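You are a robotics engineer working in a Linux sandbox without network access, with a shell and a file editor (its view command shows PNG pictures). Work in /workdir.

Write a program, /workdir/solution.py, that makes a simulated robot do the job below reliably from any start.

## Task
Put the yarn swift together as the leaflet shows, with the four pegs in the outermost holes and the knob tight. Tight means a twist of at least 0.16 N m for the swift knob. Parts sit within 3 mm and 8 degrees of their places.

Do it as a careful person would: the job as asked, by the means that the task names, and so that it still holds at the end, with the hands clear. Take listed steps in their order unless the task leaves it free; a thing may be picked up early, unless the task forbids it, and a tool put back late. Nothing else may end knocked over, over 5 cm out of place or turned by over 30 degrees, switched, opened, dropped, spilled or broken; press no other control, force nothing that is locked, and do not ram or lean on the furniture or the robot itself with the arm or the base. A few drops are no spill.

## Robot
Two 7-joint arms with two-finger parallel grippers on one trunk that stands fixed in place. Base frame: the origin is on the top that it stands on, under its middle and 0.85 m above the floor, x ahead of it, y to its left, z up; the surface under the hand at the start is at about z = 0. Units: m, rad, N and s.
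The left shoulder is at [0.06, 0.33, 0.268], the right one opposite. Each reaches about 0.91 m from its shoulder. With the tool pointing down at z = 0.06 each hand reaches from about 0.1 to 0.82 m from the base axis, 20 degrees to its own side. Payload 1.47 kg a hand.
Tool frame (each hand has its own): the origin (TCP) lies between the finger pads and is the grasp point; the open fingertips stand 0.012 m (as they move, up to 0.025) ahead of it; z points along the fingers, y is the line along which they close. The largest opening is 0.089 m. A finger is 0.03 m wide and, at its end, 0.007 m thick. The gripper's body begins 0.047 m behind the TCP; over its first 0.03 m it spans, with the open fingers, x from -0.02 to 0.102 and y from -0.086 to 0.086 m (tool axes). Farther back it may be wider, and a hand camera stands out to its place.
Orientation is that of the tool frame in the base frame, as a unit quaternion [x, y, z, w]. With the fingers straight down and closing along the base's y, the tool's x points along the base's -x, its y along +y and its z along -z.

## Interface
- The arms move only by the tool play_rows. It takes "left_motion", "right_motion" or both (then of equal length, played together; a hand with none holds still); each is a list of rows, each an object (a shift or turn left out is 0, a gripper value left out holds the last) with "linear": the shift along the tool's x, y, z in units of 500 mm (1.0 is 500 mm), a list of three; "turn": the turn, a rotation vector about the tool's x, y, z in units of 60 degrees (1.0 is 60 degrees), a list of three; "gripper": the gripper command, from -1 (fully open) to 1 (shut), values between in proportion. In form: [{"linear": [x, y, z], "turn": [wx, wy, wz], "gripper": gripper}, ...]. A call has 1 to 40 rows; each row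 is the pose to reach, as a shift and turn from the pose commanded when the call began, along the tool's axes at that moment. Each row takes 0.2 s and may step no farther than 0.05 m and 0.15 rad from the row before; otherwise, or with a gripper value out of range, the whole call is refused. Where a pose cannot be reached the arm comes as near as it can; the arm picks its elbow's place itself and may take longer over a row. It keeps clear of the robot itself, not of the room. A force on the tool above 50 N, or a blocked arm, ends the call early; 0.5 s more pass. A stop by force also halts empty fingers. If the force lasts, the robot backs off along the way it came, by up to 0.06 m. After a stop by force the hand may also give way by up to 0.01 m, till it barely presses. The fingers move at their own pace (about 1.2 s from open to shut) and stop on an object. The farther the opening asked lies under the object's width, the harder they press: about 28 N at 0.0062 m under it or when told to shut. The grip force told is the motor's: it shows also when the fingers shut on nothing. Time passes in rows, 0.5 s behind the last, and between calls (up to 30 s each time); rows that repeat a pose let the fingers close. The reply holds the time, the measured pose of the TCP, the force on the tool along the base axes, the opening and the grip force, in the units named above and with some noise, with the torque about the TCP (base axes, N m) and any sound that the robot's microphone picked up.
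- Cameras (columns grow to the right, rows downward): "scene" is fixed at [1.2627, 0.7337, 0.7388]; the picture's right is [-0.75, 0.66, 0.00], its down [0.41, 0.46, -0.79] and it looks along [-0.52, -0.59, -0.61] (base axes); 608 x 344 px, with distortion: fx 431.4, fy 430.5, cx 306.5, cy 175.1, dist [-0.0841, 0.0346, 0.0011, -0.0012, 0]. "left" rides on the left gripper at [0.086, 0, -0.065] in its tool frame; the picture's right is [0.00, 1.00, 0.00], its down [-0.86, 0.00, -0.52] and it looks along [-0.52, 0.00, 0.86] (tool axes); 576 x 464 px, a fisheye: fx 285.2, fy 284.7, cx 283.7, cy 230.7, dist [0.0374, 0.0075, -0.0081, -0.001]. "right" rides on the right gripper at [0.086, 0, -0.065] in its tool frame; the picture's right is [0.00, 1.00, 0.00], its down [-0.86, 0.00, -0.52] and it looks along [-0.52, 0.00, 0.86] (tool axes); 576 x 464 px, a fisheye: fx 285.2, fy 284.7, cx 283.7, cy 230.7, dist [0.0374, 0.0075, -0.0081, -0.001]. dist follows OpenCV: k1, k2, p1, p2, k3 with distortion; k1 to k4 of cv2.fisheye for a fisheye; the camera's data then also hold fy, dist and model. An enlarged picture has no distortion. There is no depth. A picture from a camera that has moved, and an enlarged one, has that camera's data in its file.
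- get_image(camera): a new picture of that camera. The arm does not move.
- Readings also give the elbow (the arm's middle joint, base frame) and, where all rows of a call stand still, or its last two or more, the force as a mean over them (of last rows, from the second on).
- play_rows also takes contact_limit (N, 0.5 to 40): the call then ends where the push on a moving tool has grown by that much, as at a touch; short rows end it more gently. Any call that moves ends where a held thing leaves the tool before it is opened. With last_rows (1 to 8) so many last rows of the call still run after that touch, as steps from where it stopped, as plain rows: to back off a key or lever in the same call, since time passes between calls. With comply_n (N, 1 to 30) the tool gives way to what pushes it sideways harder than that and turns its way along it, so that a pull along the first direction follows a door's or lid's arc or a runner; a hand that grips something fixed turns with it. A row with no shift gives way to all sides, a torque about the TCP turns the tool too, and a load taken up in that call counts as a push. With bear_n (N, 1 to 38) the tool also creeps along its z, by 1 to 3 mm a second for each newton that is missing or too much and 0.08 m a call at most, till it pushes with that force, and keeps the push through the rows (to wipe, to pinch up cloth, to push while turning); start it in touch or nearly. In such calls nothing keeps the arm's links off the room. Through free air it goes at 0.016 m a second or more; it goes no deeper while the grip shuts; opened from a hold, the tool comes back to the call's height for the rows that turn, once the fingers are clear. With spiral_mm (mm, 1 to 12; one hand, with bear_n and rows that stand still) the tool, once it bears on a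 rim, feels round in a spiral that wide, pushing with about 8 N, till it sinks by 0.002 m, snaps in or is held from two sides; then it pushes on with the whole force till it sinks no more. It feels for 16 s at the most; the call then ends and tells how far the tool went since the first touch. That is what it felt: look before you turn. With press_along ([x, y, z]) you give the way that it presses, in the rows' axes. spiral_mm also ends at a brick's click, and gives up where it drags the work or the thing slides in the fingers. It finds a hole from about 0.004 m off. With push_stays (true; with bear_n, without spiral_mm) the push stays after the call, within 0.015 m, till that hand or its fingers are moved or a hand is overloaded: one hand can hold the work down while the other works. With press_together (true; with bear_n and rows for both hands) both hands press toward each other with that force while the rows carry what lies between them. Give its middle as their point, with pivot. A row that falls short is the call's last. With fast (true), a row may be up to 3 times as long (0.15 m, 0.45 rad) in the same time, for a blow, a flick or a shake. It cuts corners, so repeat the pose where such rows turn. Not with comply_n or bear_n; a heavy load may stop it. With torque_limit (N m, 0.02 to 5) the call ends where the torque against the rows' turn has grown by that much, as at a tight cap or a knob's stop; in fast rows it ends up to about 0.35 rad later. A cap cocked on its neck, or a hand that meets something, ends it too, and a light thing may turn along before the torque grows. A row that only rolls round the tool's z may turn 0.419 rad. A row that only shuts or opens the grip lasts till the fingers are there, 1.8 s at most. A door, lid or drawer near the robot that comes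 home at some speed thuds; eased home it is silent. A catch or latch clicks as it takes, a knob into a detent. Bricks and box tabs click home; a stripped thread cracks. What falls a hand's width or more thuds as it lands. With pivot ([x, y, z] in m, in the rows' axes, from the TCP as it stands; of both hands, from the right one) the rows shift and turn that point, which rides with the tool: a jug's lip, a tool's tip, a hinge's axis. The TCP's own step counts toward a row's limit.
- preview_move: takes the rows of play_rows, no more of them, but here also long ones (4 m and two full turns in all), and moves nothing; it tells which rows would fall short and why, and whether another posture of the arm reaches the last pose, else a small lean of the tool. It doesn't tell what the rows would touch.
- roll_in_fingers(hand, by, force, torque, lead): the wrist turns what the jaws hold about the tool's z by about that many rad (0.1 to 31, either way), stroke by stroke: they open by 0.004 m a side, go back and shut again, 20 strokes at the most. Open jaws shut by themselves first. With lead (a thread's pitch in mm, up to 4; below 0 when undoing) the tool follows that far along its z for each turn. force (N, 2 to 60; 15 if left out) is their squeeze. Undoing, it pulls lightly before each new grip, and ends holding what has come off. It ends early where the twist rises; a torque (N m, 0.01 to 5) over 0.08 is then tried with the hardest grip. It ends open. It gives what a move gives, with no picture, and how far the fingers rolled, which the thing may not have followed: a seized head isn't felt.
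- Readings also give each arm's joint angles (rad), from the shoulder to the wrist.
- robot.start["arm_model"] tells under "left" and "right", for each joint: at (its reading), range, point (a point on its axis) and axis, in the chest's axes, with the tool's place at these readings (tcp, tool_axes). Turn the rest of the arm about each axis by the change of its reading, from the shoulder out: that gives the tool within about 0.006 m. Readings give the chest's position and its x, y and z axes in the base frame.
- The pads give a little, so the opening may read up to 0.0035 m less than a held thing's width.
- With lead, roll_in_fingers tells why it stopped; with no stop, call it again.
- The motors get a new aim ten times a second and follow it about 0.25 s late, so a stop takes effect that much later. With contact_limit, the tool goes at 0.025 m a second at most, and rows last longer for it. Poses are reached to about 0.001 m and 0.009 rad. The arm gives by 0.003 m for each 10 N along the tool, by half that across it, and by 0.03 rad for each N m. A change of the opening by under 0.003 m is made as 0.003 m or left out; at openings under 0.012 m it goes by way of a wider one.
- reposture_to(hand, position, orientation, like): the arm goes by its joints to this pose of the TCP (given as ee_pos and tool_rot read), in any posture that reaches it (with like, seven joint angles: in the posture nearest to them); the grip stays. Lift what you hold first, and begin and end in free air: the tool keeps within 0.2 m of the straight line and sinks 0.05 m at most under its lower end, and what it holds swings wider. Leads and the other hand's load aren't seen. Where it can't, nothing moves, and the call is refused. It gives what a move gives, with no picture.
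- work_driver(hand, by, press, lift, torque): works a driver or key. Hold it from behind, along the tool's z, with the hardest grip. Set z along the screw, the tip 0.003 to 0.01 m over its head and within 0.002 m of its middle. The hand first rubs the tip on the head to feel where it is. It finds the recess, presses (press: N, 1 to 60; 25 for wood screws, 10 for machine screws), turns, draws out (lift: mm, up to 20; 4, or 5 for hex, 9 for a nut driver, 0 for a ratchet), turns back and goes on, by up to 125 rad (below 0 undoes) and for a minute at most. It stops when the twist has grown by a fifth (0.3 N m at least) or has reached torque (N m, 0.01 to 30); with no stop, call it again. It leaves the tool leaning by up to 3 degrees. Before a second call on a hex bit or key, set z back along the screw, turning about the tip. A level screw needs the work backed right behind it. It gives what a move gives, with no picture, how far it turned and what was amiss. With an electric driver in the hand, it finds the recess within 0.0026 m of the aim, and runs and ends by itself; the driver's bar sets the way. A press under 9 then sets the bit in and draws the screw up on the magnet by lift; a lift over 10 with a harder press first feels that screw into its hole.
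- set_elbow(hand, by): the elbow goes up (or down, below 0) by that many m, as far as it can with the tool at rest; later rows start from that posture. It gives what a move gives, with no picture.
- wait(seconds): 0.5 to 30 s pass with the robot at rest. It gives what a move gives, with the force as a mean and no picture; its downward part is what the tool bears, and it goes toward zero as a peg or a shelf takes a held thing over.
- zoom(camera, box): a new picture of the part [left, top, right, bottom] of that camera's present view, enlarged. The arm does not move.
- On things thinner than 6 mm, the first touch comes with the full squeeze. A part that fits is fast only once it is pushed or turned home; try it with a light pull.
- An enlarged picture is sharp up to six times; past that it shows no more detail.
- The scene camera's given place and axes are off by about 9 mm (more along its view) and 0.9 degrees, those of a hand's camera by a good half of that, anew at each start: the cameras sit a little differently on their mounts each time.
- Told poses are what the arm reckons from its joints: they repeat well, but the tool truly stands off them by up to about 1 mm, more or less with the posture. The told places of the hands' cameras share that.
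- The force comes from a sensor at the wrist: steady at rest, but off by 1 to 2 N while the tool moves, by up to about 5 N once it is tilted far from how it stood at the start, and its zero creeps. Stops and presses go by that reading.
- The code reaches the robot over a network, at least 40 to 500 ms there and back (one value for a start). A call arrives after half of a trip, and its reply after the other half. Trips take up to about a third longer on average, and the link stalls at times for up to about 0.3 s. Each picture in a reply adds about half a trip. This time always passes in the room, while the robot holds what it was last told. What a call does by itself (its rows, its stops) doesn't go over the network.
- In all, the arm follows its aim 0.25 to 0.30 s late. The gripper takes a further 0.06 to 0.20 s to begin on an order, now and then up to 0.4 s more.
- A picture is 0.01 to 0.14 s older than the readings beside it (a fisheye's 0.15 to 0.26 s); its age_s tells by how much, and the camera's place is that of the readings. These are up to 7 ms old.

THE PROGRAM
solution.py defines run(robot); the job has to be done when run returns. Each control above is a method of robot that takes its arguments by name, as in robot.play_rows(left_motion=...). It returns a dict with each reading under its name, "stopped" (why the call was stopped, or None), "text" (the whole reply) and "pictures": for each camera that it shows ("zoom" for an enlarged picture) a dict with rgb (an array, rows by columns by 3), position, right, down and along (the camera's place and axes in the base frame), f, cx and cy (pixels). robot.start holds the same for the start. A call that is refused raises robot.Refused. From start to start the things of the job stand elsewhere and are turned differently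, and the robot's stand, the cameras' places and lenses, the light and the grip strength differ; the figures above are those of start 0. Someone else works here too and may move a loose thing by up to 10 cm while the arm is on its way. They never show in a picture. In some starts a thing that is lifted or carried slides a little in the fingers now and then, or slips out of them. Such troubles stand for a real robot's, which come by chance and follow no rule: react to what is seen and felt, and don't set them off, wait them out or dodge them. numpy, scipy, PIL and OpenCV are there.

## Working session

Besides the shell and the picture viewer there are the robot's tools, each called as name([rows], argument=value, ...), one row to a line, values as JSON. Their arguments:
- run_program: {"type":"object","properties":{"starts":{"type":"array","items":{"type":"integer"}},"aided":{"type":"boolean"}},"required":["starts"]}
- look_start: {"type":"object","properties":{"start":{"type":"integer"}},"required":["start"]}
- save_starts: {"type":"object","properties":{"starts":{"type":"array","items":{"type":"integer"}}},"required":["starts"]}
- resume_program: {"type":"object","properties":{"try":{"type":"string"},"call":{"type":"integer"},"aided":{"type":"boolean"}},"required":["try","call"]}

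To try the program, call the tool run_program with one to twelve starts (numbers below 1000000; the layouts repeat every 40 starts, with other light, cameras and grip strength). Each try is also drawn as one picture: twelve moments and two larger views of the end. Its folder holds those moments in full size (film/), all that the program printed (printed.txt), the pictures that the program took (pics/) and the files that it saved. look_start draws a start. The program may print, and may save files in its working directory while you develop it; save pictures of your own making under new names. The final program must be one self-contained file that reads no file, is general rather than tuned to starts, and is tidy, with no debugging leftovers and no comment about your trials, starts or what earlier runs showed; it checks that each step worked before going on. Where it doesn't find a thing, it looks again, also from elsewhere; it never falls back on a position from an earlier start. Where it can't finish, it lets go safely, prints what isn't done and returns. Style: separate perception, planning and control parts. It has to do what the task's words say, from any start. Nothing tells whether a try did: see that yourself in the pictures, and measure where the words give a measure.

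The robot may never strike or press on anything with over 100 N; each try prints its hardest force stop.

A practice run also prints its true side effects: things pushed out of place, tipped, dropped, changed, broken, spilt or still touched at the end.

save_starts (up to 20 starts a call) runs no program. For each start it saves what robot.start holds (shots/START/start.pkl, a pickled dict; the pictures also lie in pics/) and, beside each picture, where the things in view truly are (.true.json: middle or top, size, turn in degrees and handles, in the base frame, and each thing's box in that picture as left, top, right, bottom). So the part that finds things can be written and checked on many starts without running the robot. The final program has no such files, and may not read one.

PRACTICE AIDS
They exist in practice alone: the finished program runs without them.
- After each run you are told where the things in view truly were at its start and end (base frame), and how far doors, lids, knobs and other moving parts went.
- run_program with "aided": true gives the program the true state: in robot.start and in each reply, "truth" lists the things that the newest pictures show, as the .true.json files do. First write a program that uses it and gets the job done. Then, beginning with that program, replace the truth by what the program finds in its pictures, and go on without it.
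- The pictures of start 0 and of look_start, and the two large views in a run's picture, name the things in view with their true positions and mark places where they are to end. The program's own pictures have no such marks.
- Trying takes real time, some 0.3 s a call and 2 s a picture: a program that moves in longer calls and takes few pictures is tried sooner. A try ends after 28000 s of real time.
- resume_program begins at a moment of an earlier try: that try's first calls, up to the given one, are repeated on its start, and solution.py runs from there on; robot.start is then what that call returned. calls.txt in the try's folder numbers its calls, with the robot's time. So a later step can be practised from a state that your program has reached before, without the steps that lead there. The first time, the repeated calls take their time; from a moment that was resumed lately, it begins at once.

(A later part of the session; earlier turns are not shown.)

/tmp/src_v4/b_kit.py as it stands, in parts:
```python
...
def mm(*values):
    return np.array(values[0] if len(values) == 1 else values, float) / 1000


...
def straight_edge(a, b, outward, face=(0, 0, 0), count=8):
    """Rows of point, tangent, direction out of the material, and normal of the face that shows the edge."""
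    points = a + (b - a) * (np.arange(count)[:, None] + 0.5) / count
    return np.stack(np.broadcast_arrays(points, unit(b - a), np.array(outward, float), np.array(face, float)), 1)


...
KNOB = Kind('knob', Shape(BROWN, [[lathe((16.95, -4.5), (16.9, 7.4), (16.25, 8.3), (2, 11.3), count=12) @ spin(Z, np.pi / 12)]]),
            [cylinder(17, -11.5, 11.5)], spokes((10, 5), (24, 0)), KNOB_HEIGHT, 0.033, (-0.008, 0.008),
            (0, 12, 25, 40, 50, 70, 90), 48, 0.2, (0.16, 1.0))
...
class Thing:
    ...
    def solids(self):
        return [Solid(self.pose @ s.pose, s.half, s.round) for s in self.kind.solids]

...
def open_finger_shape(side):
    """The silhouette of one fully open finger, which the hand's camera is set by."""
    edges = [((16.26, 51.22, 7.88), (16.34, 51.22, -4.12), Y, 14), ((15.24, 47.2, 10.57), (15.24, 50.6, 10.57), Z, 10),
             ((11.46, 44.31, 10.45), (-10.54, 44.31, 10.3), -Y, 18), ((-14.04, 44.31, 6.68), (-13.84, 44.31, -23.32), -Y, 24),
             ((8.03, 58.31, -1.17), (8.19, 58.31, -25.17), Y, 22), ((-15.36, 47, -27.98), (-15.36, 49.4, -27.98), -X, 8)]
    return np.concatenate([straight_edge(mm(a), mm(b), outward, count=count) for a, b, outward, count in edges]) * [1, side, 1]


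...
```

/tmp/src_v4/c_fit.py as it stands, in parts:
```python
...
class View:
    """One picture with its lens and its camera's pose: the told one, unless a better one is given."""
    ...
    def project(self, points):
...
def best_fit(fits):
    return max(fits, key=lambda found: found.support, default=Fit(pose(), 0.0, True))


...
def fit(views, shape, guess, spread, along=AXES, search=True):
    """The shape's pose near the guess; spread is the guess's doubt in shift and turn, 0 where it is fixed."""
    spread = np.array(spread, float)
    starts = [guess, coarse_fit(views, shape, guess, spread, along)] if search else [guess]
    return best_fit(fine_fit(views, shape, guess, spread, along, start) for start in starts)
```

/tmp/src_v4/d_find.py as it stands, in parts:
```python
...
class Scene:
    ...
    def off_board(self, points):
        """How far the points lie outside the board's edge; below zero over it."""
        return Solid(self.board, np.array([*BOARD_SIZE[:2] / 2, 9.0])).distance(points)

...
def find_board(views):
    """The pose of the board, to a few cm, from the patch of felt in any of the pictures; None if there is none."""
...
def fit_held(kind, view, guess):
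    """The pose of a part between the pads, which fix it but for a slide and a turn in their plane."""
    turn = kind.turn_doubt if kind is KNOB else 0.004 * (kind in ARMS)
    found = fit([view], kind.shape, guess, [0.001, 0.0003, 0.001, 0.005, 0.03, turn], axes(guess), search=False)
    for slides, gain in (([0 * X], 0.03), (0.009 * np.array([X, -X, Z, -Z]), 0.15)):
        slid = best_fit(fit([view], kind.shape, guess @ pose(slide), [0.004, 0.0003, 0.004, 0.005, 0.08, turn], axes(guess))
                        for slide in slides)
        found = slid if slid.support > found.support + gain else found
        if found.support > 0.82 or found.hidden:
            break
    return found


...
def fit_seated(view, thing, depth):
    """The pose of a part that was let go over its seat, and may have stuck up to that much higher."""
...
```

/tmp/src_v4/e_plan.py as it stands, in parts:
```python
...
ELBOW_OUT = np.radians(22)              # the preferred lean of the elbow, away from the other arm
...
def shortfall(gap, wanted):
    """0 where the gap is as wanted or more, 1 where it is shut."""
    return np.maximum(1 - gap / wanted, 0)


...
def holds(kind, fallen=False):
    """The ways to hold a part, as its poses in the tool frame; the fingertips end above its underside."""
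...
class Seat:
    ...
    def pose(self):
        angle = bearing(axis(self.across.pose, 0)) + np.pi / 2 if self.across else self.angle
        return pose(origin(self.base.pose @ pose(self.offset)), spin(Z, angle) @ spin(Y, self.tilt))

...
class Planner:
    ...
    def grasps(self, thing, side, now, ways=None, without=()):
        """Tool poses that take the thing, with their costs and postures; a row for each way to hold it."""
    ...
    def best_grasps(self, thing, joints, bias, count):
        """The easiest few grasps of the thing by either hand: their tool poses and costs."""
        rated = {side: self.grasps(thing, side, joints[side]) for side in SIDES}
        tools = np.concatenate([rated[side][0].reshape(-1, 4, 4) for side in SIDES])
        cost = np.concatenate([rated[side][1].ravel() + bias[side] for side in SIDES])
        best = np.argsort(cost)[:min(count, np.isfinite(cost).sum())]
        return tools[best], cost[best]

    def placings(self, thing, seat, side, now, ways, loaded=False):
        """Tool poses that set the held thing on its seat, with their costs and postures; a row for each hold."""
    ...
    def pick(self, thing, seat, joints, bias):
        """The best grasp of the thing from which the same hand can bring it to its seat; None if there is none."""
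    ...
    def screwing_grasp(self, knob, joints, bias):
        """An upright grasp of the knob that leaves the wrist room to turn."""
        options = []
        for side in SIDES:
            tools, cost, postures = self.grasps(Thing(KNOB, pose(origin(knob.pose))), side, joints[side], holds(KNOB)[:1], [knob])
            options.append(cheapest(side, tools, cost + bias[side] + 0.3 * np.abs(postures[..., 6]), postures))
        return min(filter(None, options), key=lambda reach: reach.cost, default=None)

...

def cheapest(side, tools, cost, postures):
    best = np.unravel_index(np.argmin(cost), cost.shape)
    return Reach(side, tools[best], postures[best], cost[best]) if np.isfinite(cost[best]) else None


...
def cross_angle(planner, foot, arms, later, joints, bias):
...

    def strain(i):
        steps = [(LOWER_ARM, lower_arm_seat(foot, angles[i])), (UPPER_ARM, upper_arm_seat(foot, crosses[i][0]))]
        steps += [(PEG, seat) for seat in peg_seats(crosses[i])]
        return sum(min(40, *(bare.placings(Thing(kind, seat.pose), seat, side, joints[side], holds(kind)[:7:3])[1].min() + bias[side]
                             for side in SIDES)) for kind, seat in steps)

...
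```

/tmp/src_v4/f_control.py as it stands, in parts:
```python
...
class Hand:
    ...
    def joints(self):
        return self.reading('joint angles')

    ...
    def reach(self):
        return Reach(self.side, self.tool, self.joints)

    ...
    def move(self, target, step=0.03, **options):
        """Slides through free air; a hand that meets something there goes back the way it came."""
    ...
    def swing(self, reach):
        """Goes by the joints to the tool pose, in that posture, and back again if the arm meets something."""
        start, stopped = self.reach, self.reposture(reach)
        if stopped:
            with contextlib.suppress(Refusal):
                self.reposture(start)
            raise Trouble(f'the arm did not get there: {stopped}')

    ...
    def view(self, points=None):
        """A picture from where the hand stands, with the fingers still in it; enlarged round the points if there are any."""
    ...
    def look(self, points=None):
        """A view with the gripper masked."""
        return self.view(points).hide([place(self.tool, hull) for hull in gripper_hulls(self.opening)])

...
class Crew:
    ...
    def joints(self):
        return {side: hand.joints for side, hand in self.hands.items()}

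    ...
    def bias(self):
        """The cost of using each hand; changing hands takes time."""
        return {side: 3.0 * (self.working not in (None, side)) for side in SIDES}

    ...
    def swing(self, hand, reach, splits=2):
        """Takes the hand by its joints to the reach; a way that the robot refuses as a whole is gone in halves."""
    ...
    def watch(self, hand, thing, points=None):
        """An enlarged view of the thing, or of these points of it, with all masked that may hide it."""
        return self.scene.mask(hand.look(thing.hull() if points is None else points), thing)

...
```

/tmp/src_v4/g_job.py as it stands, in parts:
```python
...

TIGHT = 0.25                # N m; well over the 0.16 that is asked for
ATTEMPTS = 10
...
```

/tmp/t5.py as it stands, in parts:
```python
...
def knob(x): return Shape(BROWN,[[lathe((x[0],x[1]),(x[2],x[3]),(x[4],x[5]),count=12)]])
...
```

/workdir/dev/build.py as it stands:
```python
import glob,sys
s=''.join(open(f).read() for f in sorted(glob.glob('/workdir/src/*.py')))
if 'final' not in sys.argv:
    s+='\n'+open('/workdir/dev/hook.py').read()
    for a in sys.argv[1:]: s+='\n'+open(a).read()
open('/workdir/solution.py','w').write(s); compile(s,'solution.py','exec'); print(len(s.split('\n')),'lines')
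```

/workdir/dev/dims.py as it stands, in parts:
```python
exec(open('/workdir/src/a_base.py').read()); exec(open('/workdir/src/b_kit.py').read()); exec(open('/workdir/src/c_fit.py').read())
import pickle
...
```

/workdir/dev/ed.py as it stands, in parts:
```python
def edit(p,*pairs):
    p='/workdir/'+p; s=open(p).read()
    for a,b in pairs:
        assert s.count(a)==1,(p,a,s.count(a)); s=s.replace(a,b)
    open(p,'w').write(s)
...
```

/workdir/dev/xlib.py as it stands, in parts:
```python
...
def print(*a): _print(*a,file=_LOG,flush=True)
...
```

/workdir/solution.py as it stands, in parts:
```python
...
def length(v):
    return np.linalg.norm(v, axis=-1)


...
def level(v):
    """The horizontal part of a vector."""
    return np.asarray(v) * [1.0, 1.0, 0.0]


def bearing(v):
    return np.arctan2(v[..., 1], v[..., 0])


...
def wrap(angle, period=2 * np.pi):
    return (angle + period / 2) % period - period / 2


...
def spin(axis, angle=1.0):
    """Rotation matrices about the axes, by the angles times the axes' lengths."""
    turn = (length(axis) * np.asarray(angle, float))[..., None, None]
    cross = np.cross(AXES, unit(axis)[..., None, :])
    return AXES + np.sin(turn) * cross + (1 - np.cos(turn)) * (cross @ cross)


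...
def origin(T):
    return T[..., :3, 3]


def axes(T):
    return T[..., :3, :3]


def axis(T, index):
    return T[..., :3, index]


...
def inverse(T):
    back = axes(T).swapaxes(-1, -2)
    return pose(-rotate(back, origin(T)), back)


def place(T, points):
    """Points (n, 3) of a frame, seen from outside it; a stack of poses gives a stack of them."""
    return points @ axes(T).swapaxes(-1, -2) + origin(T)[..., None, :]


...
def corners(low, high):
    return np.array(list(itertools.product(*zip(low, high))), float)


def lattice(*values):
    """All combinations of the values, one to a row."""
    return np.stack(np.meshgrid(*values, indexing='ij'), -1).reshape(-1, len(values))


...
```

run_program(starts=[87,70,92,93], aided=true)

```text
start 87: the program ran to its end; ended at 871 s after 448 calls; force stops 0; side effects: none; picture: runs/031_start87/film.png
truly, at the start (base frame, m): swift arm middle [0.75, 0.282, 0.019], turned -180.0 degrees; swift arm middle [0.55, 0.34, 0.019], turned -180.0 degrees; nylon washer middle [0.745, 0.157, 0.014], turned 180.0 degrees; nylon washer middle [0.567, 0.43, 0.005], turned -106.0 degrees; swift peg middle [0.875, 0.187, 0.071], turned 180.0 degrees; swift peg middle [0.805, 0.187, 0.071], turned 180.0 degrees; swift peg middle [0.495, 0.187, 0.071], turned 180.0 degrees; swift peg middle [0.425, 0.187, 0.071], turned 180.0 degrees; swift knob middle [0.485, 0.25, 0.021], turned -73.0 degrees; label printer power switch middle [0.44, -0.19, 0.073], turned to -7.0 degrees (shut -7.0, open 7.0); label printer print button middle [0.345, -0.19, 0.07], slid to -0.0 (shut 0.0, open 0.002); label printer lid middle [0.39, -0.266, 0.095], turned to -0.0 degrees (shut 0.0, open 100.0); parcel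 scale tare button middle [0.555, -0.164, 0.019], slid to -0.0 (shut 0.0, open 0.002); label printer middle [0.39, -0.205, 0.034], turned -180.0 degrees; eyelet press lever middle [0.17, 0.055, 0.299], turned to -0.0 degrees (shut 0.0, open 50.0); eyelet press ram middle [0.17, 0.03, 0.109], slid to -0.0 (shut 0.0, open 0.022)
truly, at the end (base frame, m): swift arm middle [0.65, 0.188, 0.074], turned -143.0 degrees; swift arm middle [0.65, 0.188, 0.074], turned 128.0 degrees; nylon washer middle [0.65, 0.188, 0.059], turned -157.0 degrees; nylon washer middle [0.65, 0.187, 0.089], turned -107.0 degrees; swift peg middle [0.76, 0.046, 0.123], turned 114.0 degrees; swift peg middle [0.794, 0.297, 0.123], turned 156.0 degrees; swift peg middle [0.506, 0.08, 0.124], turned 141.0 degrees; swift peg middle [0.54, 0.331, 0.123], turned -148.0 degrees; swift knob middle [0.65, 0.187, 0.106], turned -89.0 degrees; label printer lid middle [0.39, -0.266, 0.095], turned to -0.0 degrees (shut 0.0, open 100.0); swift kit board middle [0.65, 0.242, 0.016], turned 180.0 degrees; swift foot middle [0.65, 0.187, 0.058], turned 180.0 degrees; label printer plug middle [0.23, -0.399, 0.12], turned -180.0 degrees; label printer power switch middle [0.44, -0.19, 0.073], turned to -7.0 degrees (shut -7.0, open 7.0); label printer print button middle [0.345, -0.19, 0.07], slid to -0.0 (shut 0.0, open 0.002); label printer middle [0.39, -0.205, 0.034], turned -180.0 degrees
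truly, parts that move: label printer power switch turns from -7 (shut) to 7 (open) degrees: -7 at the start, -7 to -7 on the way, -7 at the end; label printer print button slides from 0 (shut) to 2 (open) mm: -0 at the start, -0 to -0 on the way, -0 at the end; label printer lid turns from 0 (shut) to 100 (open) degrees: -0 at the start, -0 to -0 on the way, -0 at the end; parcel scale tare button slides from 0 (shut) to 2 (open) mm: -0 at the start, -0 to -0 on the way, -0 at the end; eyelet press lever turns from 0 (shut) to 50 (open) degrees: -0 at the start, -0 to -0 on the way, -0 at the end; eyelet press ram slides from 0 (shut) to 22 (open) mm: -0 at the start, -0 to -0 on the way, -0 at the end; work table second drawer slides from 0 (shut) to 296 (open) mm: 0 at the start, 0 to 0 on the way, 0 at the end; work table third drawer slides from 0 (shut) to 296 (open) mm: 0 at the start, 0 to 0 on the way, 0 at the end
Trying again: the part slipped out of the fingers.
Trying again: the part slipped out of the fingers.
Trying again: the part slipped out of the fingers.
Trying again: the part slipped out of the fingers.

start 70: the program ran to its end; ended at 821 s after 446 calls; force stops 0; side effects: none; picture: runs/031_start70/film.png
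truly, at the start (base frame, m): swift arm middle [0.19, -0.235, 0.019], turned -45.0 degrees; swift arm middle [0.29, -0.417, 0.019], turned -45.0 degrees; nylon washer middle [0.255, -0.166, 0.014], turned -45.0 degrees; nylon washer middle [0.477, -0.457, 0.014], turned -147.0 degrees; swift peg middle [0.168, -0.079, 0.071], turned -45.0 degrees; swift peg middle [0.218, -0.129, 0.071], turned -45.0 degrees; swift peg middle [0.437, -0.348, 0.071], turned -45.0 degrees; swift peg middle [0.486, -0.397, 0.071], turned -45.0 degrees; swift knob middle [0.518, -0.338, 0.021], turned -64.0 degrees; swift foot middle [0.327, -0.238, 0.058], turned -45.0 degrees; swift kit board middle [0.288, -0.277, 0.016], turned -45.0 degrees; eyelet press lever middle [0.76, -0.485, 0.299], turned to -0.0 degrees (shut 0.0, open 50.0); yarn swift leaflet middle [0.445, 0.266, 0.133], turned -44.0 degrees; parcel scale tare button middle [0.643, -0.057, 0.019], slid to -0.0 (shut 0.0, open 0.002); parcel scale middle [0.665, 0.042, 0.009], turned -45.0 degrees; label printer power switch middle [0.742, -0.12, 0.073], turned to -7.0 degrees (shut -7.0, open 7.0)
truly, at the end (base frame, m): swift arm middle [0.328, -0.238, 0.074], turned -7.0 degrees; swift arm middle [0.328, -0.238, 0.074], turned 83.0 degrees; nylon washer middle [0.328, -0.238, 0.089], turned -19.0 degrees; swift peg middle [0.306, -0.416, 0.124], turned -143.0 degrees; swift peg middle [0.15, -0.217, 0.124], turned 22.0 degrees; swift peg middle [0.351, -0.059, 0.122], turned -29.0 degrees; swift peg middle [0.507, -0.26, 0.123], turned -58.0 degrees; swift knob middle [0.327, -0.238, 0.106], turned -135.0 degrees; swift foot middle [0.327, -0.238, 0.058], turned -45.0 degrees; swift kit board middle [0.289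, -0.277, 0.016], turned -45.0 degrees; yarn swift leaflet middle [0.445, 0.266, 0.133], turned -44.0 degrees; work table second drawer middle [0.127, -0.233, -0.146], slid to 0.0 (shut 0.0, open 0.296); knitting machine needle ring middle [0.106, 0.564, 0.181], turned to -0.0 degrees (shut 0.0, open 360.0); knitting machine middle [0.134, 0.528, 0.128], turned -44.0 degrees
truly, parts that move: eyelet press lever turns from 0 (shut) to 50 (open) degrees: -0 at the start, -0 to -0 on the way, -0 at the end; parcel scale tare button slides from 0 (shut) to 2 (open) mm: -0 at the start, -0 to -0 on the way, -0 at the end; label printer power switch turns from -7 (shut) to 7 (open) degrees: -7 at the start, -7 to -7 on the way, -7 at the end; work table second drawer slides from 0 (shut) to 296 (open) mm: 0 at the start, 0 to 0 on the way, 0 at the end; eyelet press ram slides from 0 (shut) to 22 (open) mm: -0 at the start, -0 to -0 on the way, -0 at the end; label printer print button slides from 0 (shut) to 2 (open) mm: -0 at the start, -0 to -0 on the way, -0 at the end; knitting machine needle ring turns from 0 (shut) to 360 (open) degrees: -0 at the start, -0 to -0 on the way, -0 at the end
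Trying again: the part slipped out of the fingers.
Trying again: the part slipped out of the fingers.
Trying again: the part slipped out of the fingers.

start 92: the program ran to its end; ended at 853 s after 450 calls; force stops 0; side effects: none; picture: runs/031_start92/film.png
truly, at the start (base frame, m): swift arm middle [0.19, -0.235, 0.019], turned -45.0 degrees; swift arm middle [0.29, -0.417, 0.019], turned -45.0 degrees; nylon washer middle [0.214, -0.187, 0.014], turned -125.0 degrees; nylon washer middle [0.486, -0.481, 0.014], turned 33.0 degrees; swift peg middle [0.168, -0.079, 0.071], turned -45.0 degrees; swift peg middle [0.218, -0.129, 0.071], turned -45.0 degrees; swift peg middle [0.437, -0.348, 0.071], turned -45.0 degrees; swift peg middle [0.486, -0.397, 0.071], turned -45.0 degrees; swift knob middle [0.29, -0.535, 0.012], turned -151.0 degrees; eyelet press lever middle [0.76, -0.485, 0.299], turned to -0.0 degrees (shut 0.0, open 50.0); swift foot middle [0.327, -0.238, 0.058], turned -45.0 degrees; swift kit board middle [0.288, -0.277, 0.016], turned -45.0 degrees; parcel scale tare button middle [0.643, -0.057, 0.019], slid to -0.0 (shut 0.0, open 0.002); yarn swift leaflet middle [0.443, 0.27, 0.133], turned -45.0 degrees; eyelet press ram middle [0.778, -0.467, 0.109], slid to -0.0 (shut 0.0, open 0.022); parcel scale middle [0.665, 0.042, 0.009], turned -45.0 degrees
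truly, at the end (base frame, m): swift arm middle [0.327, -0.238, 0.074], turned -23.0 degrees; swift arm middle [0.327, -0.238, 0.074], turned 68.0 degrees; nylon washer middle [0.328, -0.238, 0.059], turned -140.0 degrees; nylon washer middle [0.327, -0.239, 0.089], turned 56.0 degrees; swift peg middle [0.26, -0.404, 0.123], turned -12.0 degrees; swift peg middle [0.161, -0.168, 0.123], turned 19.0 degrees; swift peg middle [0.395, -0.071, 0.123], turned -39.0 degrees; swift peg middle [0.494, -0.307, 0.124], turned -43.0 degrees; swift knob middle [0.327, -0.238, 0.106], turned -139.0 degrees; swift foot middle [0.327, -0.238, 0.058], turned -45.0 degrees; yarn swift leaflet middle [0.443, 0.27, 0.133], turned -45.0 degrees; swift kit board middle [0.289, -0.277, 0.016], turned -45.0 degrees; knitting machine needle ring middle [0.108, 0.571, 0.181], turned to -0.0 degrees (shut 0.0, open 360.0); work table second drawer middle [0.127, -0.233, -0.146], slid to 0.0 (shut 0.0, open 0.296); knitting machine middle [0.135, 0.535, 0.128], turned -45.0 degrees
truly, parts that move: eyelet press lever turns from 0 (shut) to 50 (open) degrees: -0 at the start, -0 to -0 on the way, -0 at the end; parcel scale tare button slides from 0 (shut) to 2 (open) mm: -0 at the start, -0 to -0 on the way, -0 at the end; eyelet press ram slides from 0 (shut) to 22 (open) mm: -0 at the start, -0 to -0 on the way, -0 at the end; work table second drawer slides from 0 (shut) to 296 (open) mm: 0 at the start, 0 to 0 on the way, 0 at the end; work table third drawer slides from 0 (shut) to 296 (open) mm: 0 at the start, 0 to 0 on the way, 0 at the end; label printer power switch turns from -7 (shut) to 7 (open) degrees: -7 at the start, -7 to -7 on the way, -7 at the end; label printer print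 button slides from 0 (shut) to 2 (open) mm: -0 at the start, -0 to -0 on the way, -0 at the end; knitting machine needle ring turns from 0 (shut) to 360 (open) degrees: -0 at the start, -0 to -0 on the way, -0 at the end
Trying again: the part slipped out of the fingers.
Trying again: the part slipped out of the fingers.
Trying again: the part slipped out of the fingers.

start 93: the program ran to its end; ended at 1267 s after 707 calls; force stops 0; side effects: none; picture: runs/031_start93/film.png
truly, at the start (base frame, m): swift arm middle [0.19, -0.235, 0.019], turned -45.0 degrees; swift arm middle [0.29, -0.417, 0.019], turned -45.0 degrees; nylon washer middle [0.281, -0.15, 0.014], turned -45.0 degrees; nylon washer middle [0.271, -0.512, 0.005], turned -121.0 degrees; swift peg middle [0.168, -0.079, 0.071], turned -45.0 degrees; swift peg middle [0.218, -0.129, 0.071], turned -45.0 degrees; swift peg middle [0.437, -0.348, 0.071], turned -45.0 degrees; swift peg middle [0.486, -0.397, 0.071], turned -45.0 degrees; swift knob middle [0.201, -0.468, 0.012], turned -137.0 degrees; parcel scale tare button middle [0.643, -0.057, 0.019], slid to -0.0 (shut 0.0, open 0.002); yarn swift leaflet middle [0.451, 0.262, 0.133], turned -46.0 degrees; parcel scale middle [0.665, 0.042, 0.009], turned -45.0 degrees; label printer power switch middle [0.742, -0.12, 0.073], turned to -7.0 degrees (shut -7.0, open 7.0); swift foot middle [0.327, -0.238, 0.058], turned -45.0 degrees; swift kit board middle [0.288, -0.277, 0.016], turned -45.0 degrees; label printer lid middle [0.832, -0.101, 0.095], turned to -0.0 degrees (shut 0.0, open 100.0)
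truly, at the end (base frame, m): swift arm middle [0.327, -0.238, 0.074], turned -9.0 degrees; swift arm middle [0.327, -0.238, 0.074], turned 81.0 degrees; nylon washer middle [0.327, -0.238, 0.059], turned -10.0 degrees; nylon washer middle [0.328, -0.238, 0.089], turned -153.0 degrees; swift peg middle [0.301, -0.415, 0.123], turned -120.0 degrees; swift peg middle [0.149, -0.211, 0.123], turned 31.0 degrees; swift peg middle [0.354, -0.06, 0.123], turned -54.0 degrees; swift peg middle [0.505, -0.265, 0.124], turned -9.0 degrees; swift knob middle [0.328, -0.238, 0.106], turned -150.0 degrees; swift foot middle [0.328, -0.238, 0.058], turned -45.0 degrees; swift kit board middle [0.289, -0.277, 0.016], turned -45.0 degrees; yarn swift leaflet middle [0.451, 0.262, 0.133], turned -46.0 degrees; knitting machine needle ring middle [0.12, 0.567, 0.181], turned to -0.0 degrees (shut 0.0, open 360.0); work table second drawer middle [0.127, -0.233, -0.146], slid to 0.0 (shut 0.0, open 0.296); knitting machine middle [0.147, 0.531, 0.128], turned -46.0 degrees
truly, parts that move: parcel scale tare button slides from 0 (shut) to 2 (open) mm: -0 at the start, -0 to -0 on the way, -0 at the end; label printer power switch turns from -7 (shut) to 7 (open) degrees: -7 at the start, -7 to -7 on the way, -7 at the end; label printer lid turns from 0 (shut) to 100 (open) degrees: -0 at the start, -0 to -0 on the way, -0 at the end; work table second drawer slides from 0 (shut) to 296 (open) mm: 0 at the start, 0 to 0 on the way, 0 at the end; eyelet press lever turns from 0 (shut) to 50 (open) degrees: -0 at the start, -0 to 2.1 on the way, -0 at the end; work table third drawer slides from 0 (shut) to 296 (open) mm: 0 at the start, 0 to 0 on the way, 0 at the end; knitting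 machine needle ring turns from 0 (shut) to 360 (open) degrees: -0 at the start, -0 to -0 on the way, -0 at the end; eyelet press ram slides from 0 (shut) to 22 (open) mm: -0 at the start, -0 to 0.9 on the way, 0 at the end
Trying again: the part slipped out of the fingers.
Trying again: the arm did not get there: stopped (right hand): the arm was blocked (hand on something outside); the commanded pose is now the measured one.
Trying again: the part slipped out of the fingers.
Trying again: the peg cannot be brought to its place as it is held.
Trying again: the part slipped out of the fingers.
```

```bash
cd /workdir && n=$(grep -n "blocked" runs/031_start93/log.txt | head -1 | cut -d: -f1); sed -n "$((n-14)),$((n+8))p" runs/031_start93/log.txt | grep -v " f[0-9]* p" | cut -c1-210; grep -n "leant\|REFUSED" runs/031*/log.txt | cut -c1-200; grep -n "cannot be brought" -B12 runs/031_start93/log.txt | grep -v " f[0-9]* p" | cut -c1-170 | head -20
```

```text
  590      . repo r [0.5882, -0.3164, 0.2999] F [0.1, -0.2, 0.3] w 0.0884  dq 0.01  
  599      . play r [0.587, -0.3168, 0.0961] F [-0.1, -0.1, 0.7] w 0.0884   
  604    line_up -> [-0.2   0.28 -0.13]
  610     . play r [0.5593, -0.3222, 0.0325] F [-0.9, -0.4, 2.7] w 0.0296   
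  614    measure_hold -> hold [-30.5    0.    20.85] pitch 89.5
  614    put -> r (512 -284 156) yaw -75 lean 89 cost 3.2 q [-0.84  0.78  0.55  1.74  0.82  1.77 -2.38]
  614    lookout -> [ 91.86 -53.03  31.  ]
  614    route -> cost 3.6 z 0.36/0.36 to (603 -337 187) yaw -75 lean 89
  618    REFUSED reposture_to it found no way there; nothing moved
  620     . repo r [0.5766, -0.2854, 0.2782] F [-0.3, -0.5, 0.2] w 0.0168  dq 0.01  
  621     . repo r [0.5868, -0.2781, 0.316] F [-0.3, -0.5, 0.1] w 0.0168  dq 0.23 stopped (right hand): the arm was blocked (hand on something the right wrist leant on something, up to 54 N
  622     . repo r [0.5766, -0.2857, 0.2784] F [-0.4, -0.3, 0.2] w 0.0168  dq 0.01  the right wrist leant on something, up to 5 N
  622   put !! Trouble the arm did not get there: stopped (right hand): the arm was blocked (hand on something outside); the commanded pose is now the measured one
  622   put_back 
  622    route -> cost 2.5 z 0.36/0.36 to (558 -323 61) yaw -135 lean -15
  626     . repo r [0.5575, -0.3239, 0.3593] F [0.1, -0.2, 0.5] w 0.0168  dq 0.01  
  631    line_up -> [ 0.01 -0.3  -1.  ]
  639      . play r [0.5579, -0.3242, 0.0327] F [-0.5, 0.2, 3.7] w 0.0168   
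  640      . play r [0.558, -0.3241, 0.0324] F [-1.5, -1.1, 7.0] w 0.0168   
runs/031_start93/log.txt:295:  618    REFUSED reposture_to it found no way there; nothing moved
runs/031_start93/log.txt:297:  621     . repo r [0.5868, -0.2781, 0.316] F [-0.3, -0.5, 0.1] w 0.0168  dq 0.23 stopped (right hand): the arm was blocked (hand on something the right wrist leant on som
runs/031_start93/log.txt:298:  622     . repo r [0.5766, -0.2857, 0.2784] F [-0.4, -0.3, 0.2] w 0.0168  dq 0.01  the right wrist leant on something, up to 5 N
639-  985    measure_hold -> hold [-24.91  -0.06  24.88] pitch -70.0
640-  995    line_up -> [0.36 1.28 1.2 ]
641-  998      . play r [0.4808, -0.5502, 0.0377] F [0.0, 0.2, 2.3] w 0.0168  stopped in row 2 (right hand): the force on the tool changed 
642-  998    lower -> short 4.9
643- 1005    line_up -> [ 0.24 -0.02  1.25]
644- 1007      . play r [0.4824, -0.5513, 0.0378] F [0.0, 0.0, 2.3] w 0.0168  stopped in row 4 (right hand): the force on the tool changed 
645- 1007    lower -> short 5.0
646- 1013    line_up -> [ 0.04 -0.12  1.25]
647- 1015      . play r [0.479, -0.5511, 0.0378] F [0.1, 0.6, 2.0] w 0.0168  stopped in row 4 (right hand): the force on the tool changed 
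648- 1015    lower -> short 5.0
649- 1017    put -> None
650: 1017   put !! Trouble the peg cannot be brought to its place as it is held
```

```bash
cd /workdir && python3 dev/build.py final && python3 - <<'E'
import ast,re,collections
s=open('/workdir/solution.py').read(); t=ast.parse(s)
names=collections.Counter(re.findall(r'[A-Za-z_]\w*',s))
defs=[]
for n in ast.walk(t):
    if isinstance(n,(ast.FunctionDef,ast.ClassDef)): defs.append(n.name)
for n in t.body:
    if isinstance(n,ast.Assign):
        for x in ast.walk(n):
            if isinstance(x,ast.Name) and isinstance(x.ctx,ast.Store): defs.append(x.id)
    if isinstance(n,(ast.Import,ast.ImportFrom)): defs+=[(a.asname or a.name) for a in n.names]
print('unused',[d for d in defs if names[d]<2])
for f in ast.walk(t):
    if isinstance(f,ast.FunctionDef):
        st={x.id for x in ast.walk(f) if isinstance(x,ast.Name) and isinstance(x.ctx,ast.Store)}|{a.arg for a in f.args.args}
        ld={x.id for x in ast.walk(f) if isinstance(x,ast.Name) and isinstance(x.ctx,ast.Load)}
        u=st-ld-{'_','self'}
        if u: print('unused local',f.name,u)
L=[len(l) for l in s.split('\n')]; print(sum(x>120 for x in L),sum(x>125 for x in L),sum(x>130 for x in L),max(L))
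E
awk 'length>120{print FILENAME":"FNR": "$0}' src/*.py | sed 's/^src\///' 
```

```text
2316 lines
unused []
34 13 1 133
b_kit.py:48:     """How a thing looks: its tone, groups of convex bodies that each give one outline, fixed edges, and telling marks."""
b_kit.py:109:             edges += [straight_edge(mm(end * gap, y, z), mm(end * 200, y, z), y * Y / 15, face * Z, 30) for y in (15, -15)]
b_kit.py:124:               [cylinder(17, -5, 5)], spokes((11, 5), (24, 0)), WASHER_HEIGHT, 0.034, (-0.004, 0.005), (0, 8, 15, 22, 32, 45), 48,
b_kit.py:126: KNOB = Kind('knob', Shape(BROWN, [[lathe((16.95, -4.5), (16.9, 7.4), (16.25, 8.3), (2, 11.3), count=12) @ spin(Z, np.pi / 12)]]),
b_kit.py:134: PEG_PROBES = np.concatenate([PEG.probes[1::2], spokes((0, -48), (10, -48), 4)[1::2], mm([[(0, 0, 48), (0, 0, 66)]] * 2)])
b_kit.py:189:               np.concatenate([corners((-16, s + 2, tip - 55), (16, s + 22, tip - 37)), corners((-16, 8, -70), (16, 90, -55))])]
b_kit.py:190:     return [mm(piece * [1, side, 1]) for piece in finger for side in (1, -1)] + [mm(corners((-20, -55, -70), (30, 55, -46)))]
b_kit.py:196:              ((11.46, 44.31, 10.45), (-10.54, 44.31, 10.3), -Y, 18), ((-14.04, 44.31, 6.68), (-13.84, 44.31, -23.32), -Y, 24),
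b_kit.py:197:              ((8.03, 58.31, -1.17), (8.19, 58.31, -25.17), Y, 22), ((-15.36, 47, -27.98), (-15.36, 49.4, -27.98), -X, 8)]
b_kit.py:198:     return np.concatenate([straight_edge(mm(a), mm(b), outward, count=count) for a, b, outward, count in edges]) * [1, side, 1]
c_fit.py:100:     """The shape's edges that the view shows at pose T: points in its own frame, normals in the picture, and which are marks."""
d_find.py:68:         return place(self.board, lattice(np.arange(-reach[0], reach[0], step), np.arange(-reach[1], reach[1], step), [0.0]))
d_find.py:157:                for a, b in itertools.permutations(dots, 2) for inner, outer in itertools.combinations([*-HOLES[::-1], *HOLES], 2)
d_find.py:183:     points = middles[:, None, None] + probes[..., 1:2] * across[:, None, None] + probes[..., 2:] * directions[:, None, None]
d_find.py:202:     starts = [pose(middle, swing(Z, way * direction)) for middle, direction in zip(middles, directions) for way in (1, -1)]
d_find.py:271:         slid = best_fit(fit([view], kind.shape, guess @ pose(slide), [0.004, 0.0003, 0.004, 0.005, 0.08, turn], axes(guess))
e_plan.py:85:         q = wrap(np.stack(np.broadcast_arrays(d1, d2, d3, d4[keep], d5, d6, d7[keep]), -1) + self.rest - middle) + middle
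e_plan.py:159:     centres = lattice(*[np.linspace(radius - h, h - radius, int(np.ceil(1.2 * (h - radius) / radius)) + 1) for h in half])
e_plan.py:291:         away = np.minimum(self.scene.off_board(centres) - 0.09, length(level(centres - self.arms[side].shoulder)) - 0.15)
e_plan.py:292:         return np.minimum(np.clip(away + radii, 0, 0.1), np.clip(ceiling - centres[..., 2] + radii, 0, 0.1)).max(-1) / 0.1
e_plan.py:317:         cost = (((lean - ELBOW_OUT) / 0.45) ** 2 + 3 * shortfall(np.minimum(q - arm.low, arm.high - q).min(1), 0.35) ** 2
e_plan.py:353:         under = [s for s in self.scene.solids([thing]) if s.pose[2, 3] + s.half[2] < thing.pose[2, 3] - thing.kind.height / 3]
e_plan.py:409:                 best = min(filter(None, [best, cheapest(side, tools, cost, postures)]), key=lambda r: r.cost, default=None)
e_plan.py:416:             tools, cost, postures = self.grasps(Thing(KNOB, pose(origin(knob.pose))), side, joints[side], holds(KNOB)[:1], [knob])
e_plan.py:425:             (tools, cost, postures), *later = (self.grasps(Thing(arm.kind, T), side, joints[side], None, arms) for T in pieces)
e_plan.py:481:                 + COLLISION * (room.min() < -0.001 or body < -0.015) + 3 * self.exposure(side, centres, radii, 0.32).mean())
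e_plan.py:626:         return sum(min(40, *(bare.placings(Thing(kind, seat.pose), seat, side, joints[side], holds(kind)[:7:3])[1].min() + bias[side]
e_plan.py:677:         if len(turned.best_grasps(thing, joints, bias, 1)[1]) if thing.kind is KNOB else turned.pick(thing, seat, joints, bias):
f_control.py:124:         The joints stick a little, but alike on like moves; so each try comes down from above and makes up for the last miss.
f_control.py:161:         """A picture from where the hand stands, with the fingers still in it; enlarged round the points if there are any."""
f_control.py:351:         rough = find_board([View(self.link.robot.start['pictures']['scene'])] + [hand.look() for hand in self.hands.values()])
g_job.py:110:         """Measures the hold and the seat from a new place over it; returns the tool pose that seats the part, or None."""
g_job.py:217:         found = fit_seated(self.crew.watch(hand, thing, np.concatenate([hull, hull + seat.depth * Z])), thing, seat.depth)
g_job.py:265:             hand.move(pose(origin(knob.pose), spin(Z, bearing(axis(hand.tool, 1)) - np.pi / 2)) @ inverse(holds(KNOB)[0]))
```

```bash
cd /workdir && sed -n 1,40p src/a_base.py; grep -n "#" src/*.py | grep -v "# ====" | sed 's/^src\///' | cut -c1-60,61-170 | awk -F'#' '{print $NF}' | tr '\n' '|' | cut -c1-3000
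```

```text
"""Puts the yarn swift together: washer, both arms, washer, knob, then the four pegs.

The file has four parts: the kit's dimensions, perception (pictures to poses), planning (poses to
arm postures) and control (postures to robot calls, and the job itself).
Poses are 4 x 4 matrices in the base frame; units are m, rad and N.
"""
import contextlib
import copy
import itertools
from dataclasses import dataclass, field

import cv2
import numpy as np
from scipy.spatial.transform import Rotation

# ======================================================================================
# Geometry
# ======================================================================================

X, Y, Z = AXES = np.eye(3)


def dot(a, b):
    return np.sum(a * b, axis=-1)


def length(v):
    return np.linalg.norm(v, axis=-1)


def unit(v):
    v = np.asarray(v, float)
    return v / np.maximum(length(v), 1e-12)[..., None]


def level(v):
    """The horizontal part of a vector."""
    return np.asarray(v) * [1.0, 1.0, 0.0]


 Geometry| turns a thing upside down| The kit and the gripper: dimensions and shapes| above the foot's sole| from an arm's middle, on both sides| how far the knob sinks on the spindle before the thread| mm| the hand's camera, in the tool frame| Weights on log red, green and blue under which a material stands out from its surroundings.| pairs of points, one on the part and one beside it| between the pads| the heights between which the pads can hold it| degrees by which the tool may lean from its axis, either way| from how many sides round its z it is taken| how loosely a guess knows its turn about z; 0 where that does not show| the range of log red over green on it| the brass nut under the knob's head| Perception: cameras and outline fitting| 1 where nothing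 known is in the way| the share of the visible outline that lies on edges, in the worst view| too little of the outline is in view to tell| Perception: finding the kit| how far round the board loose parts are looked for| those of the things that sit on the swift| Planning: arm postures| the tool's axes with the fingers straight down| the preferred lean of the elbow, away from the other arm| Planning: grasps, placings, viewpoints and routes| the costs of routes| the part's middle in the frame of the base| how far above its place the fingers let it go| the bearing of its x| an arm that it has to cross at right angles| by how much it may stop above that and still sink home by itself| about its y| so that its height alone does not tell whether it is on| postures that have not worked| the camera would hang too low to see the seat| Planning: the places of the parts| the upper arm has to come up past the lower one| Control: one hand| what the fingers hold, and its pose in the tool frame| that thing's pose before, how far it was lifted, and in which posture| Control: getting about and looking| Control: taking, fitting and tightening| N m; well over the 0.16 that is asked for| The job|
```

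```bash
cd /workdir && rm -rf /tmp/src_v4 && cp -r src /tmp/src_v4 && cat > /tmp/p8.py <<'E'
exec(open('/workdir/dev/ed.py').read())
edit('src/b_kit.py',
 ('"""How a thing looks: its tone, groups of convex bodies that each give one outline, fixed edges, and telling marks."""',
  '"""How a thing looks: its tone, groups of convex bodies with one outline each, fixed edges and telling marks."""'),
 ("face * Z, 30) for y in (15, -15)]", "face * Z, 30)\n                      for y in (15, -15)]"),
 ("WASHER_HEIGHT, 0.034, (-0.004, 0.005), (0, 8, 15, 22, 32, 45), 48,\n              redness=", "WASHER_HEIGHT, 0.034, (-0.004, 0.005),\n              (0, 8, 15, 22, 32, 45), 48, redness="),
 ("(2, 11.3), count=12) @ spin(Z, np.pi / 12)]]),", "(2, 11.3), count=12)\n                                   @ spin(Z, np.pi / 12)]]),"),
 ("4)[1::2], mm([[(0, 0, 48)", "4)[1::2],\n                             mm([[(0, 0, 48)"),
 ("tip - 37)), corners((-16, 8, -70), (16, 90, -55))])]", "tip - 37)),\n                              corners((-16, 8, -70), (16, 90, -55))])]"),
 ("    return [mm(piece * [1, side, 1]) for piece in finger for side in (1, -1)] + [mm(corners((-20, -55, -70), (30, 55, -46)))]",
  "    palm = corners((-20, -55, -70), (30, 55, -46))\n    return [mm(piece * [1, side, 1]) for piece in finger for side in (1, -1)] + [mm(palm)]"),
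 ("-Y, 18), ((-14.04", "-Y, 18),\n             ((-14.04"),
 ("Y, 22), ((-15.36", "Y, 22),\n             ((-15.36"),
 ("Y, 14), ((15.24", "Y, 14),\n             ((15.24"),
 ("    return np.concatenate([straight_edge(mm(a), mm(b), outward, count=count) for a, b, outward, count in edges]) * [1, side, 1]",
  "    rows = [straight_edge(mm(a), mm(b), outward, count=count) for a, b, outward, count in edges]\n    return np.concatenate(rows) * [1, side, 1]"))
edit('src/c_fit.py',
 ('"""The shape\'s edges that the view shows at pose T: points in its own frame, normals in the picture, and which are marks."""',
  '"""The edges that the view shows at pose T: points in the shape\'s frame, normals in the picture, which are marks."""'))
edit('src/d_find.py',
 ("        return place(self.board, lattice(np.arange(-reach[0], reach[0], step), np.arange(-reach[1], reach[1], step), [0.0]))",
  "        return place(self.board, lattice(*[np.arange(-half, half, step) for half in reach], [0.0]))"),
 ("permutations(dots, 2) for inner, outer", "permutations(dots, 2)\n               for inner, outer"),
 ("    points = middles[:, None, None] + probes[..., 1:2] * across[:, None, None] + probes[..., 2:] * directions[:, None, None]\n    pixels = view.project(points)\n",
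  "    offsets = probes[..., 1:2] * across[:, None, None] + probes[..., 2:] * directions[:, None, None]\n    pixels = view.project(middles[:, None, None] + offsets)\n"),
 ("[pose(middle, swing(Z, way * direction)) for middle, direction in zip(middles, directions) for way in (1, -1)]",
  "[pose(middle, swing(Z, way * along)) for middle, along in zip(middles, directions) for way in (1, -1)]"),
 ("""        slid = best_fit(fit([view], kind.shape, guess @ pose(slide), [0.004, 0.0003, 0.004, 0.005, 0.08, turn], axes(guess))
                        for slide in slides)
""", """        slid = best_fit(fit([view], kind.shape, guess @ pose(slide), loose, axes(guess)) for slide in slides)
"""),
 ("""    found = fit([view], kind.shape, guess, [0.001, 0.0003, 0.001, 0.005, 0.03, turn], axes(guess), search=False)
""", """    firm, loose = [0.001, 0.0003, 0.001, 0.005, 0.03, turn], [0.004, 0.0003, 0.004, 0.005, 0.08, turn]
    found = fit([view], kind.shape, guess, firm, axes(guess), search=False)
"""))
edit('src/e_plan.py',
 ("        q = wrap(np.stack(np.broadcast_arrays(d1, d2, d3, d4[keep], d5, d6, d7[keep]), -1) + self.rest - middle) + middle",
  "        changes = np.stack(np.broadcast_arrays(d1, d2, d3, d4[keep], d5, d6, d7[keep]), -1)\n        q = wrap(changes + self.rest - middle) + middle"),
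 ("    centres = lattice(*[np.linspace(radius - h, h - radius, int(np.ceil(1.2 * (h - radius) / radius)) + 1) for h in half])",
  "    centres = lattice(*[np.linspace(-h, h, int(np.ceil(1.2 * h / radius)) + 1) for h in half - radius])"),
 ("""        away = np.minimum(self.scene.off_board(centres) - 0.09, length(level(centres - self.arms[side].shoulder)) - 0.15)
        return np.minimum(np.clip(away + radii, 0, 0.1), np.clip(ceiling - centres[..., 2] + radii, 0, 0.1)).max(-1) / 0.1
""", """        from_shoulder = length(level(centres - self.arms[side].shoulder))
        away = np.minimum(self.scene.off_board(centres) - 0.09, from_shoulder - 0.15)
        return np.clip(np.minimum(away, ceiling - centres[..., 2]) + radii, 0, 0.1).max(-1) / 0.1
"""),
 ("        cost = (((lean - ELBOW_OUT) / 0.45) ** 2 + 3 * shortfall(np.minimum(q - arm.low, arm.high - q).min(1), 0.35) ** 2",
  "        to_limit = np.minimum(q - arm.low, arm.high - q).min(1)\n        cost = (((lean - ELBOW_OUT) / 0.45) ** 2 + 3 * shortfall(to_limit, 0.35) ** 2"),
 ("        under = [s for s in self.scene.solids([thing]) if s.pose[2, 3] + s.half[2] < thing.pose[2, 3] - thing.kind.height / 3]",
  "        bottom = thing.pose[2, 3] - thing.kind.height / 3\n        under = [solid for solid in self.scene.solids([thing]) if solid.pose[2, 3] + solid.half[2] < bottom]"),
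 ("min(filter(None, [best, cheapest(side, tools, cost, postures)]), key=lambda r: r.cost, default=None)", "best_reach([best, cheapest(side, tools, cost, postures)])"),
 ("""        options = []
        for side in SIDES:
            tools, cost, postures = self.grasps(Thing(KNOB, pose(origin(knob.pose))), side,""", """        upright, options = Thing(KNOB, pose(origin(knob.pose))), []
        for side in SIDES:
            tools, cost, postures = self.grasps(upright, side,"""),
 ("(tools, cost, postures), *later = (self.grasps(Thing(arm.kind, T), side, joints[side], None, arms) for T in pieces)",
  "(tools, cost, postures), *later = (self.grasps(Thing(arm.kind, T), side, joints[side], without=arms)\n                                               for T in pieces)"),
 ("body < -0.015) + 3 * self.exposure", "body < -0.015)\n                + 3 * self.exposure"),
 ("""    def strain(i):
""", """    def effort(kind, seat, side):
        cost = bare.placings(Thing(kind, seat.pose), seat, side, joints[side], holds(kind)[:7:3])[1]
        return cost.min() + bias[side]

    def strain(i):
"""),
 ("""sum(min(40, *(bare.placings(Thing(kind, seat.pose), seat, side, joints[side], holds(kind)[:7:3])[1].min() + bias[side]
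                             for side in SIDES)) for kind, seat in steps)""", """sum(min(40, *(effort(kind, seat, side) for side in SIDES)) for kind, seat in steps)"""),
 ("""        if len(turned.best_grasps(thing, joints, bias, 1)[1]) if thing.kind is KNOB else turned.pick(thing, seat, joints, bias):
            return angle
""", """        if thing.kind is KNOB and len(turned.best_grasps(thing, joints, bias, 1)[1]):
            return angle
        if thing.kind is not KNOB and turned.pick(thing, seat, joints, bias):
            return angle
"""),
 ("def cheapest(side,", '''def best_reach(reaches):
    """The cheapest of those that are not None; None if all are."""
    return min(filter(None, reaches), key=lambda reach: reach.cost, default=None)


def cheapest(side,'''))
s=open('src/e_plan.py').read().replace("return min(filter(None, options), key=lambda reach: reach.cost, default=None)","return best_reach(options)"); open('src/e_plan.py','w').write(s)
edit('src/f_control.py',
 ("The joints stick a little, but alike on like moves; so each try comes down from above and makes up for the last miss.",
  "The joints stick a little, but alike on like moves; so the hand comes down anew and makes up for the last miss."),
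 ('"""A picture from where the hand stands, with the fingers still in it; enlarged round the points if there are any."""',
  '"""A picture from where the hand stands, fingers and all; enlarged round the points if there are any."""'),
 ("        rough = find_board([View(self.link.robot.start['pictures']['scene'])] + [hand.look() for hand in self.hands.values()])",
  "        from_afar = View(self.link.robot.start['pictures']['scene'])\n        rough = find_board([from_afar] + [hand.look() for hand in self.hands.values()])"))
edit('src/g_job.py',
 ('"""Measures the hold and the seat from a new place over it; returns the tool pose that seats the part, or None."""',
  '"""Measures the hold and the seat from a new place; returns the tool pose that seats the part, or None."""'),
 ("""        found = fit_seated(self.crew.watch(hand, thing, np.concatenate([hull, hull + seat.depth * Z])), thing, seat.depth)
""", """        view = self.crew.watch(hand, thing, np.concatenate([hull, hull + seat.depth * Z]))
        found = fit_seated(view, thing, seat.depth)
"""),
 ("""            hand.move(pose(origin(knob.pose), spin(Z, bearing(axis(hand.tool, 1)) - np.pi / 2)) @ inverse(holds(KNOB)[0]))
""", """            facing = spin(Z, bearing(axis(hand.tool, 1)) - np.pi / 2)
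            hand.move(pose(origin(knob.pose), facing) @ inverse(holds(KNOB)[0]))
"""),
 ("TIGHT = 0.25                # N m; well over the 0.16 that is asked for", "TIGHT = 0.25                # N m; well over the 0.16 that is asked for"))
E
cat /tmp/src_v4/*.py > /tmp/old.py; cp /tmp/old.py solution.py; python3 /tmp/t7.py 0 3 | sed 's/[0-9.]*s\b//g' | cut -c1-150 > /tmp/o1.txt; python3 /tmp/p8.py && python3 dev/build.py final && awk 'length>120{print FILENAME":"FNR": "$0}' src/*.py; python3 /tmp/t7.py 0 3 | sed 's/[0-9.]*s\b//g' | cut -c1-150 > /tmp/o2.txt; diff /tmp/o1.txt /tmp/o2.txt; wc -l /tmp/o2.txt; head -3 dev/lib.py | cut -c1-200; sed -n 78,90p src/e_plan.py
```

```text
2345 lines
1c1
< 0 angle 150.0 9.463480710983276
---
> 0 angle 150.0 10.217522859573364
11c11
< 3 angle 172.5 12.568539142608643
---
> 3 angle 172.5 13.169528722763062
22 /tmp/o2.txt
import glob as _g
for _f in sorted(_g.glob('/workdir/src/*.py')): exec(compile(open(_f).read(),_f,'exec'))
exec('\n'.join(open('/workdir/dev/dims.py').read().split('\n')[1:])); exec(open('/workdir/dev/truth.py').read())
        upper, wrist = R3 @ a[2], (R3 @ R4[keep]).swapaxes(1, 2) @ R6[keep]
        d1 = angle_about(a[0], a[1], np.array([1, -1])[:, None, None] * np.cross(a[0], upper))
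        d2 = angle_about(a[1], a[2], rotate(spin(a[0], -d1), upper))
        d3 = angle_about(a[2], a[1], spin(a[1], -d2) @ spin(a[0], -d1) @ R3 @ a[1])
        d5 = angle_about(a[4], a[5], wrist @ a[5])
        d6 = angle_about(a[5], a[4], spin(a[4], -d5) @ wrist @ a[4])
        middle = (self.low + self.high) / 2
        changes = np.stack(np.broadcast_arrays(d1, d2, d3, d4[keep], d5, d6, d7[keep]), -1)
        q = wrap(changes + self.rest - middle) + middle
        branch, good = np.nonzero(np.all((q > self.low + 0.03) & (q < self.high - 0.03), -1))
        return index[keep][good], q[branch, good], lean[good], length(reach[keep][good])
```

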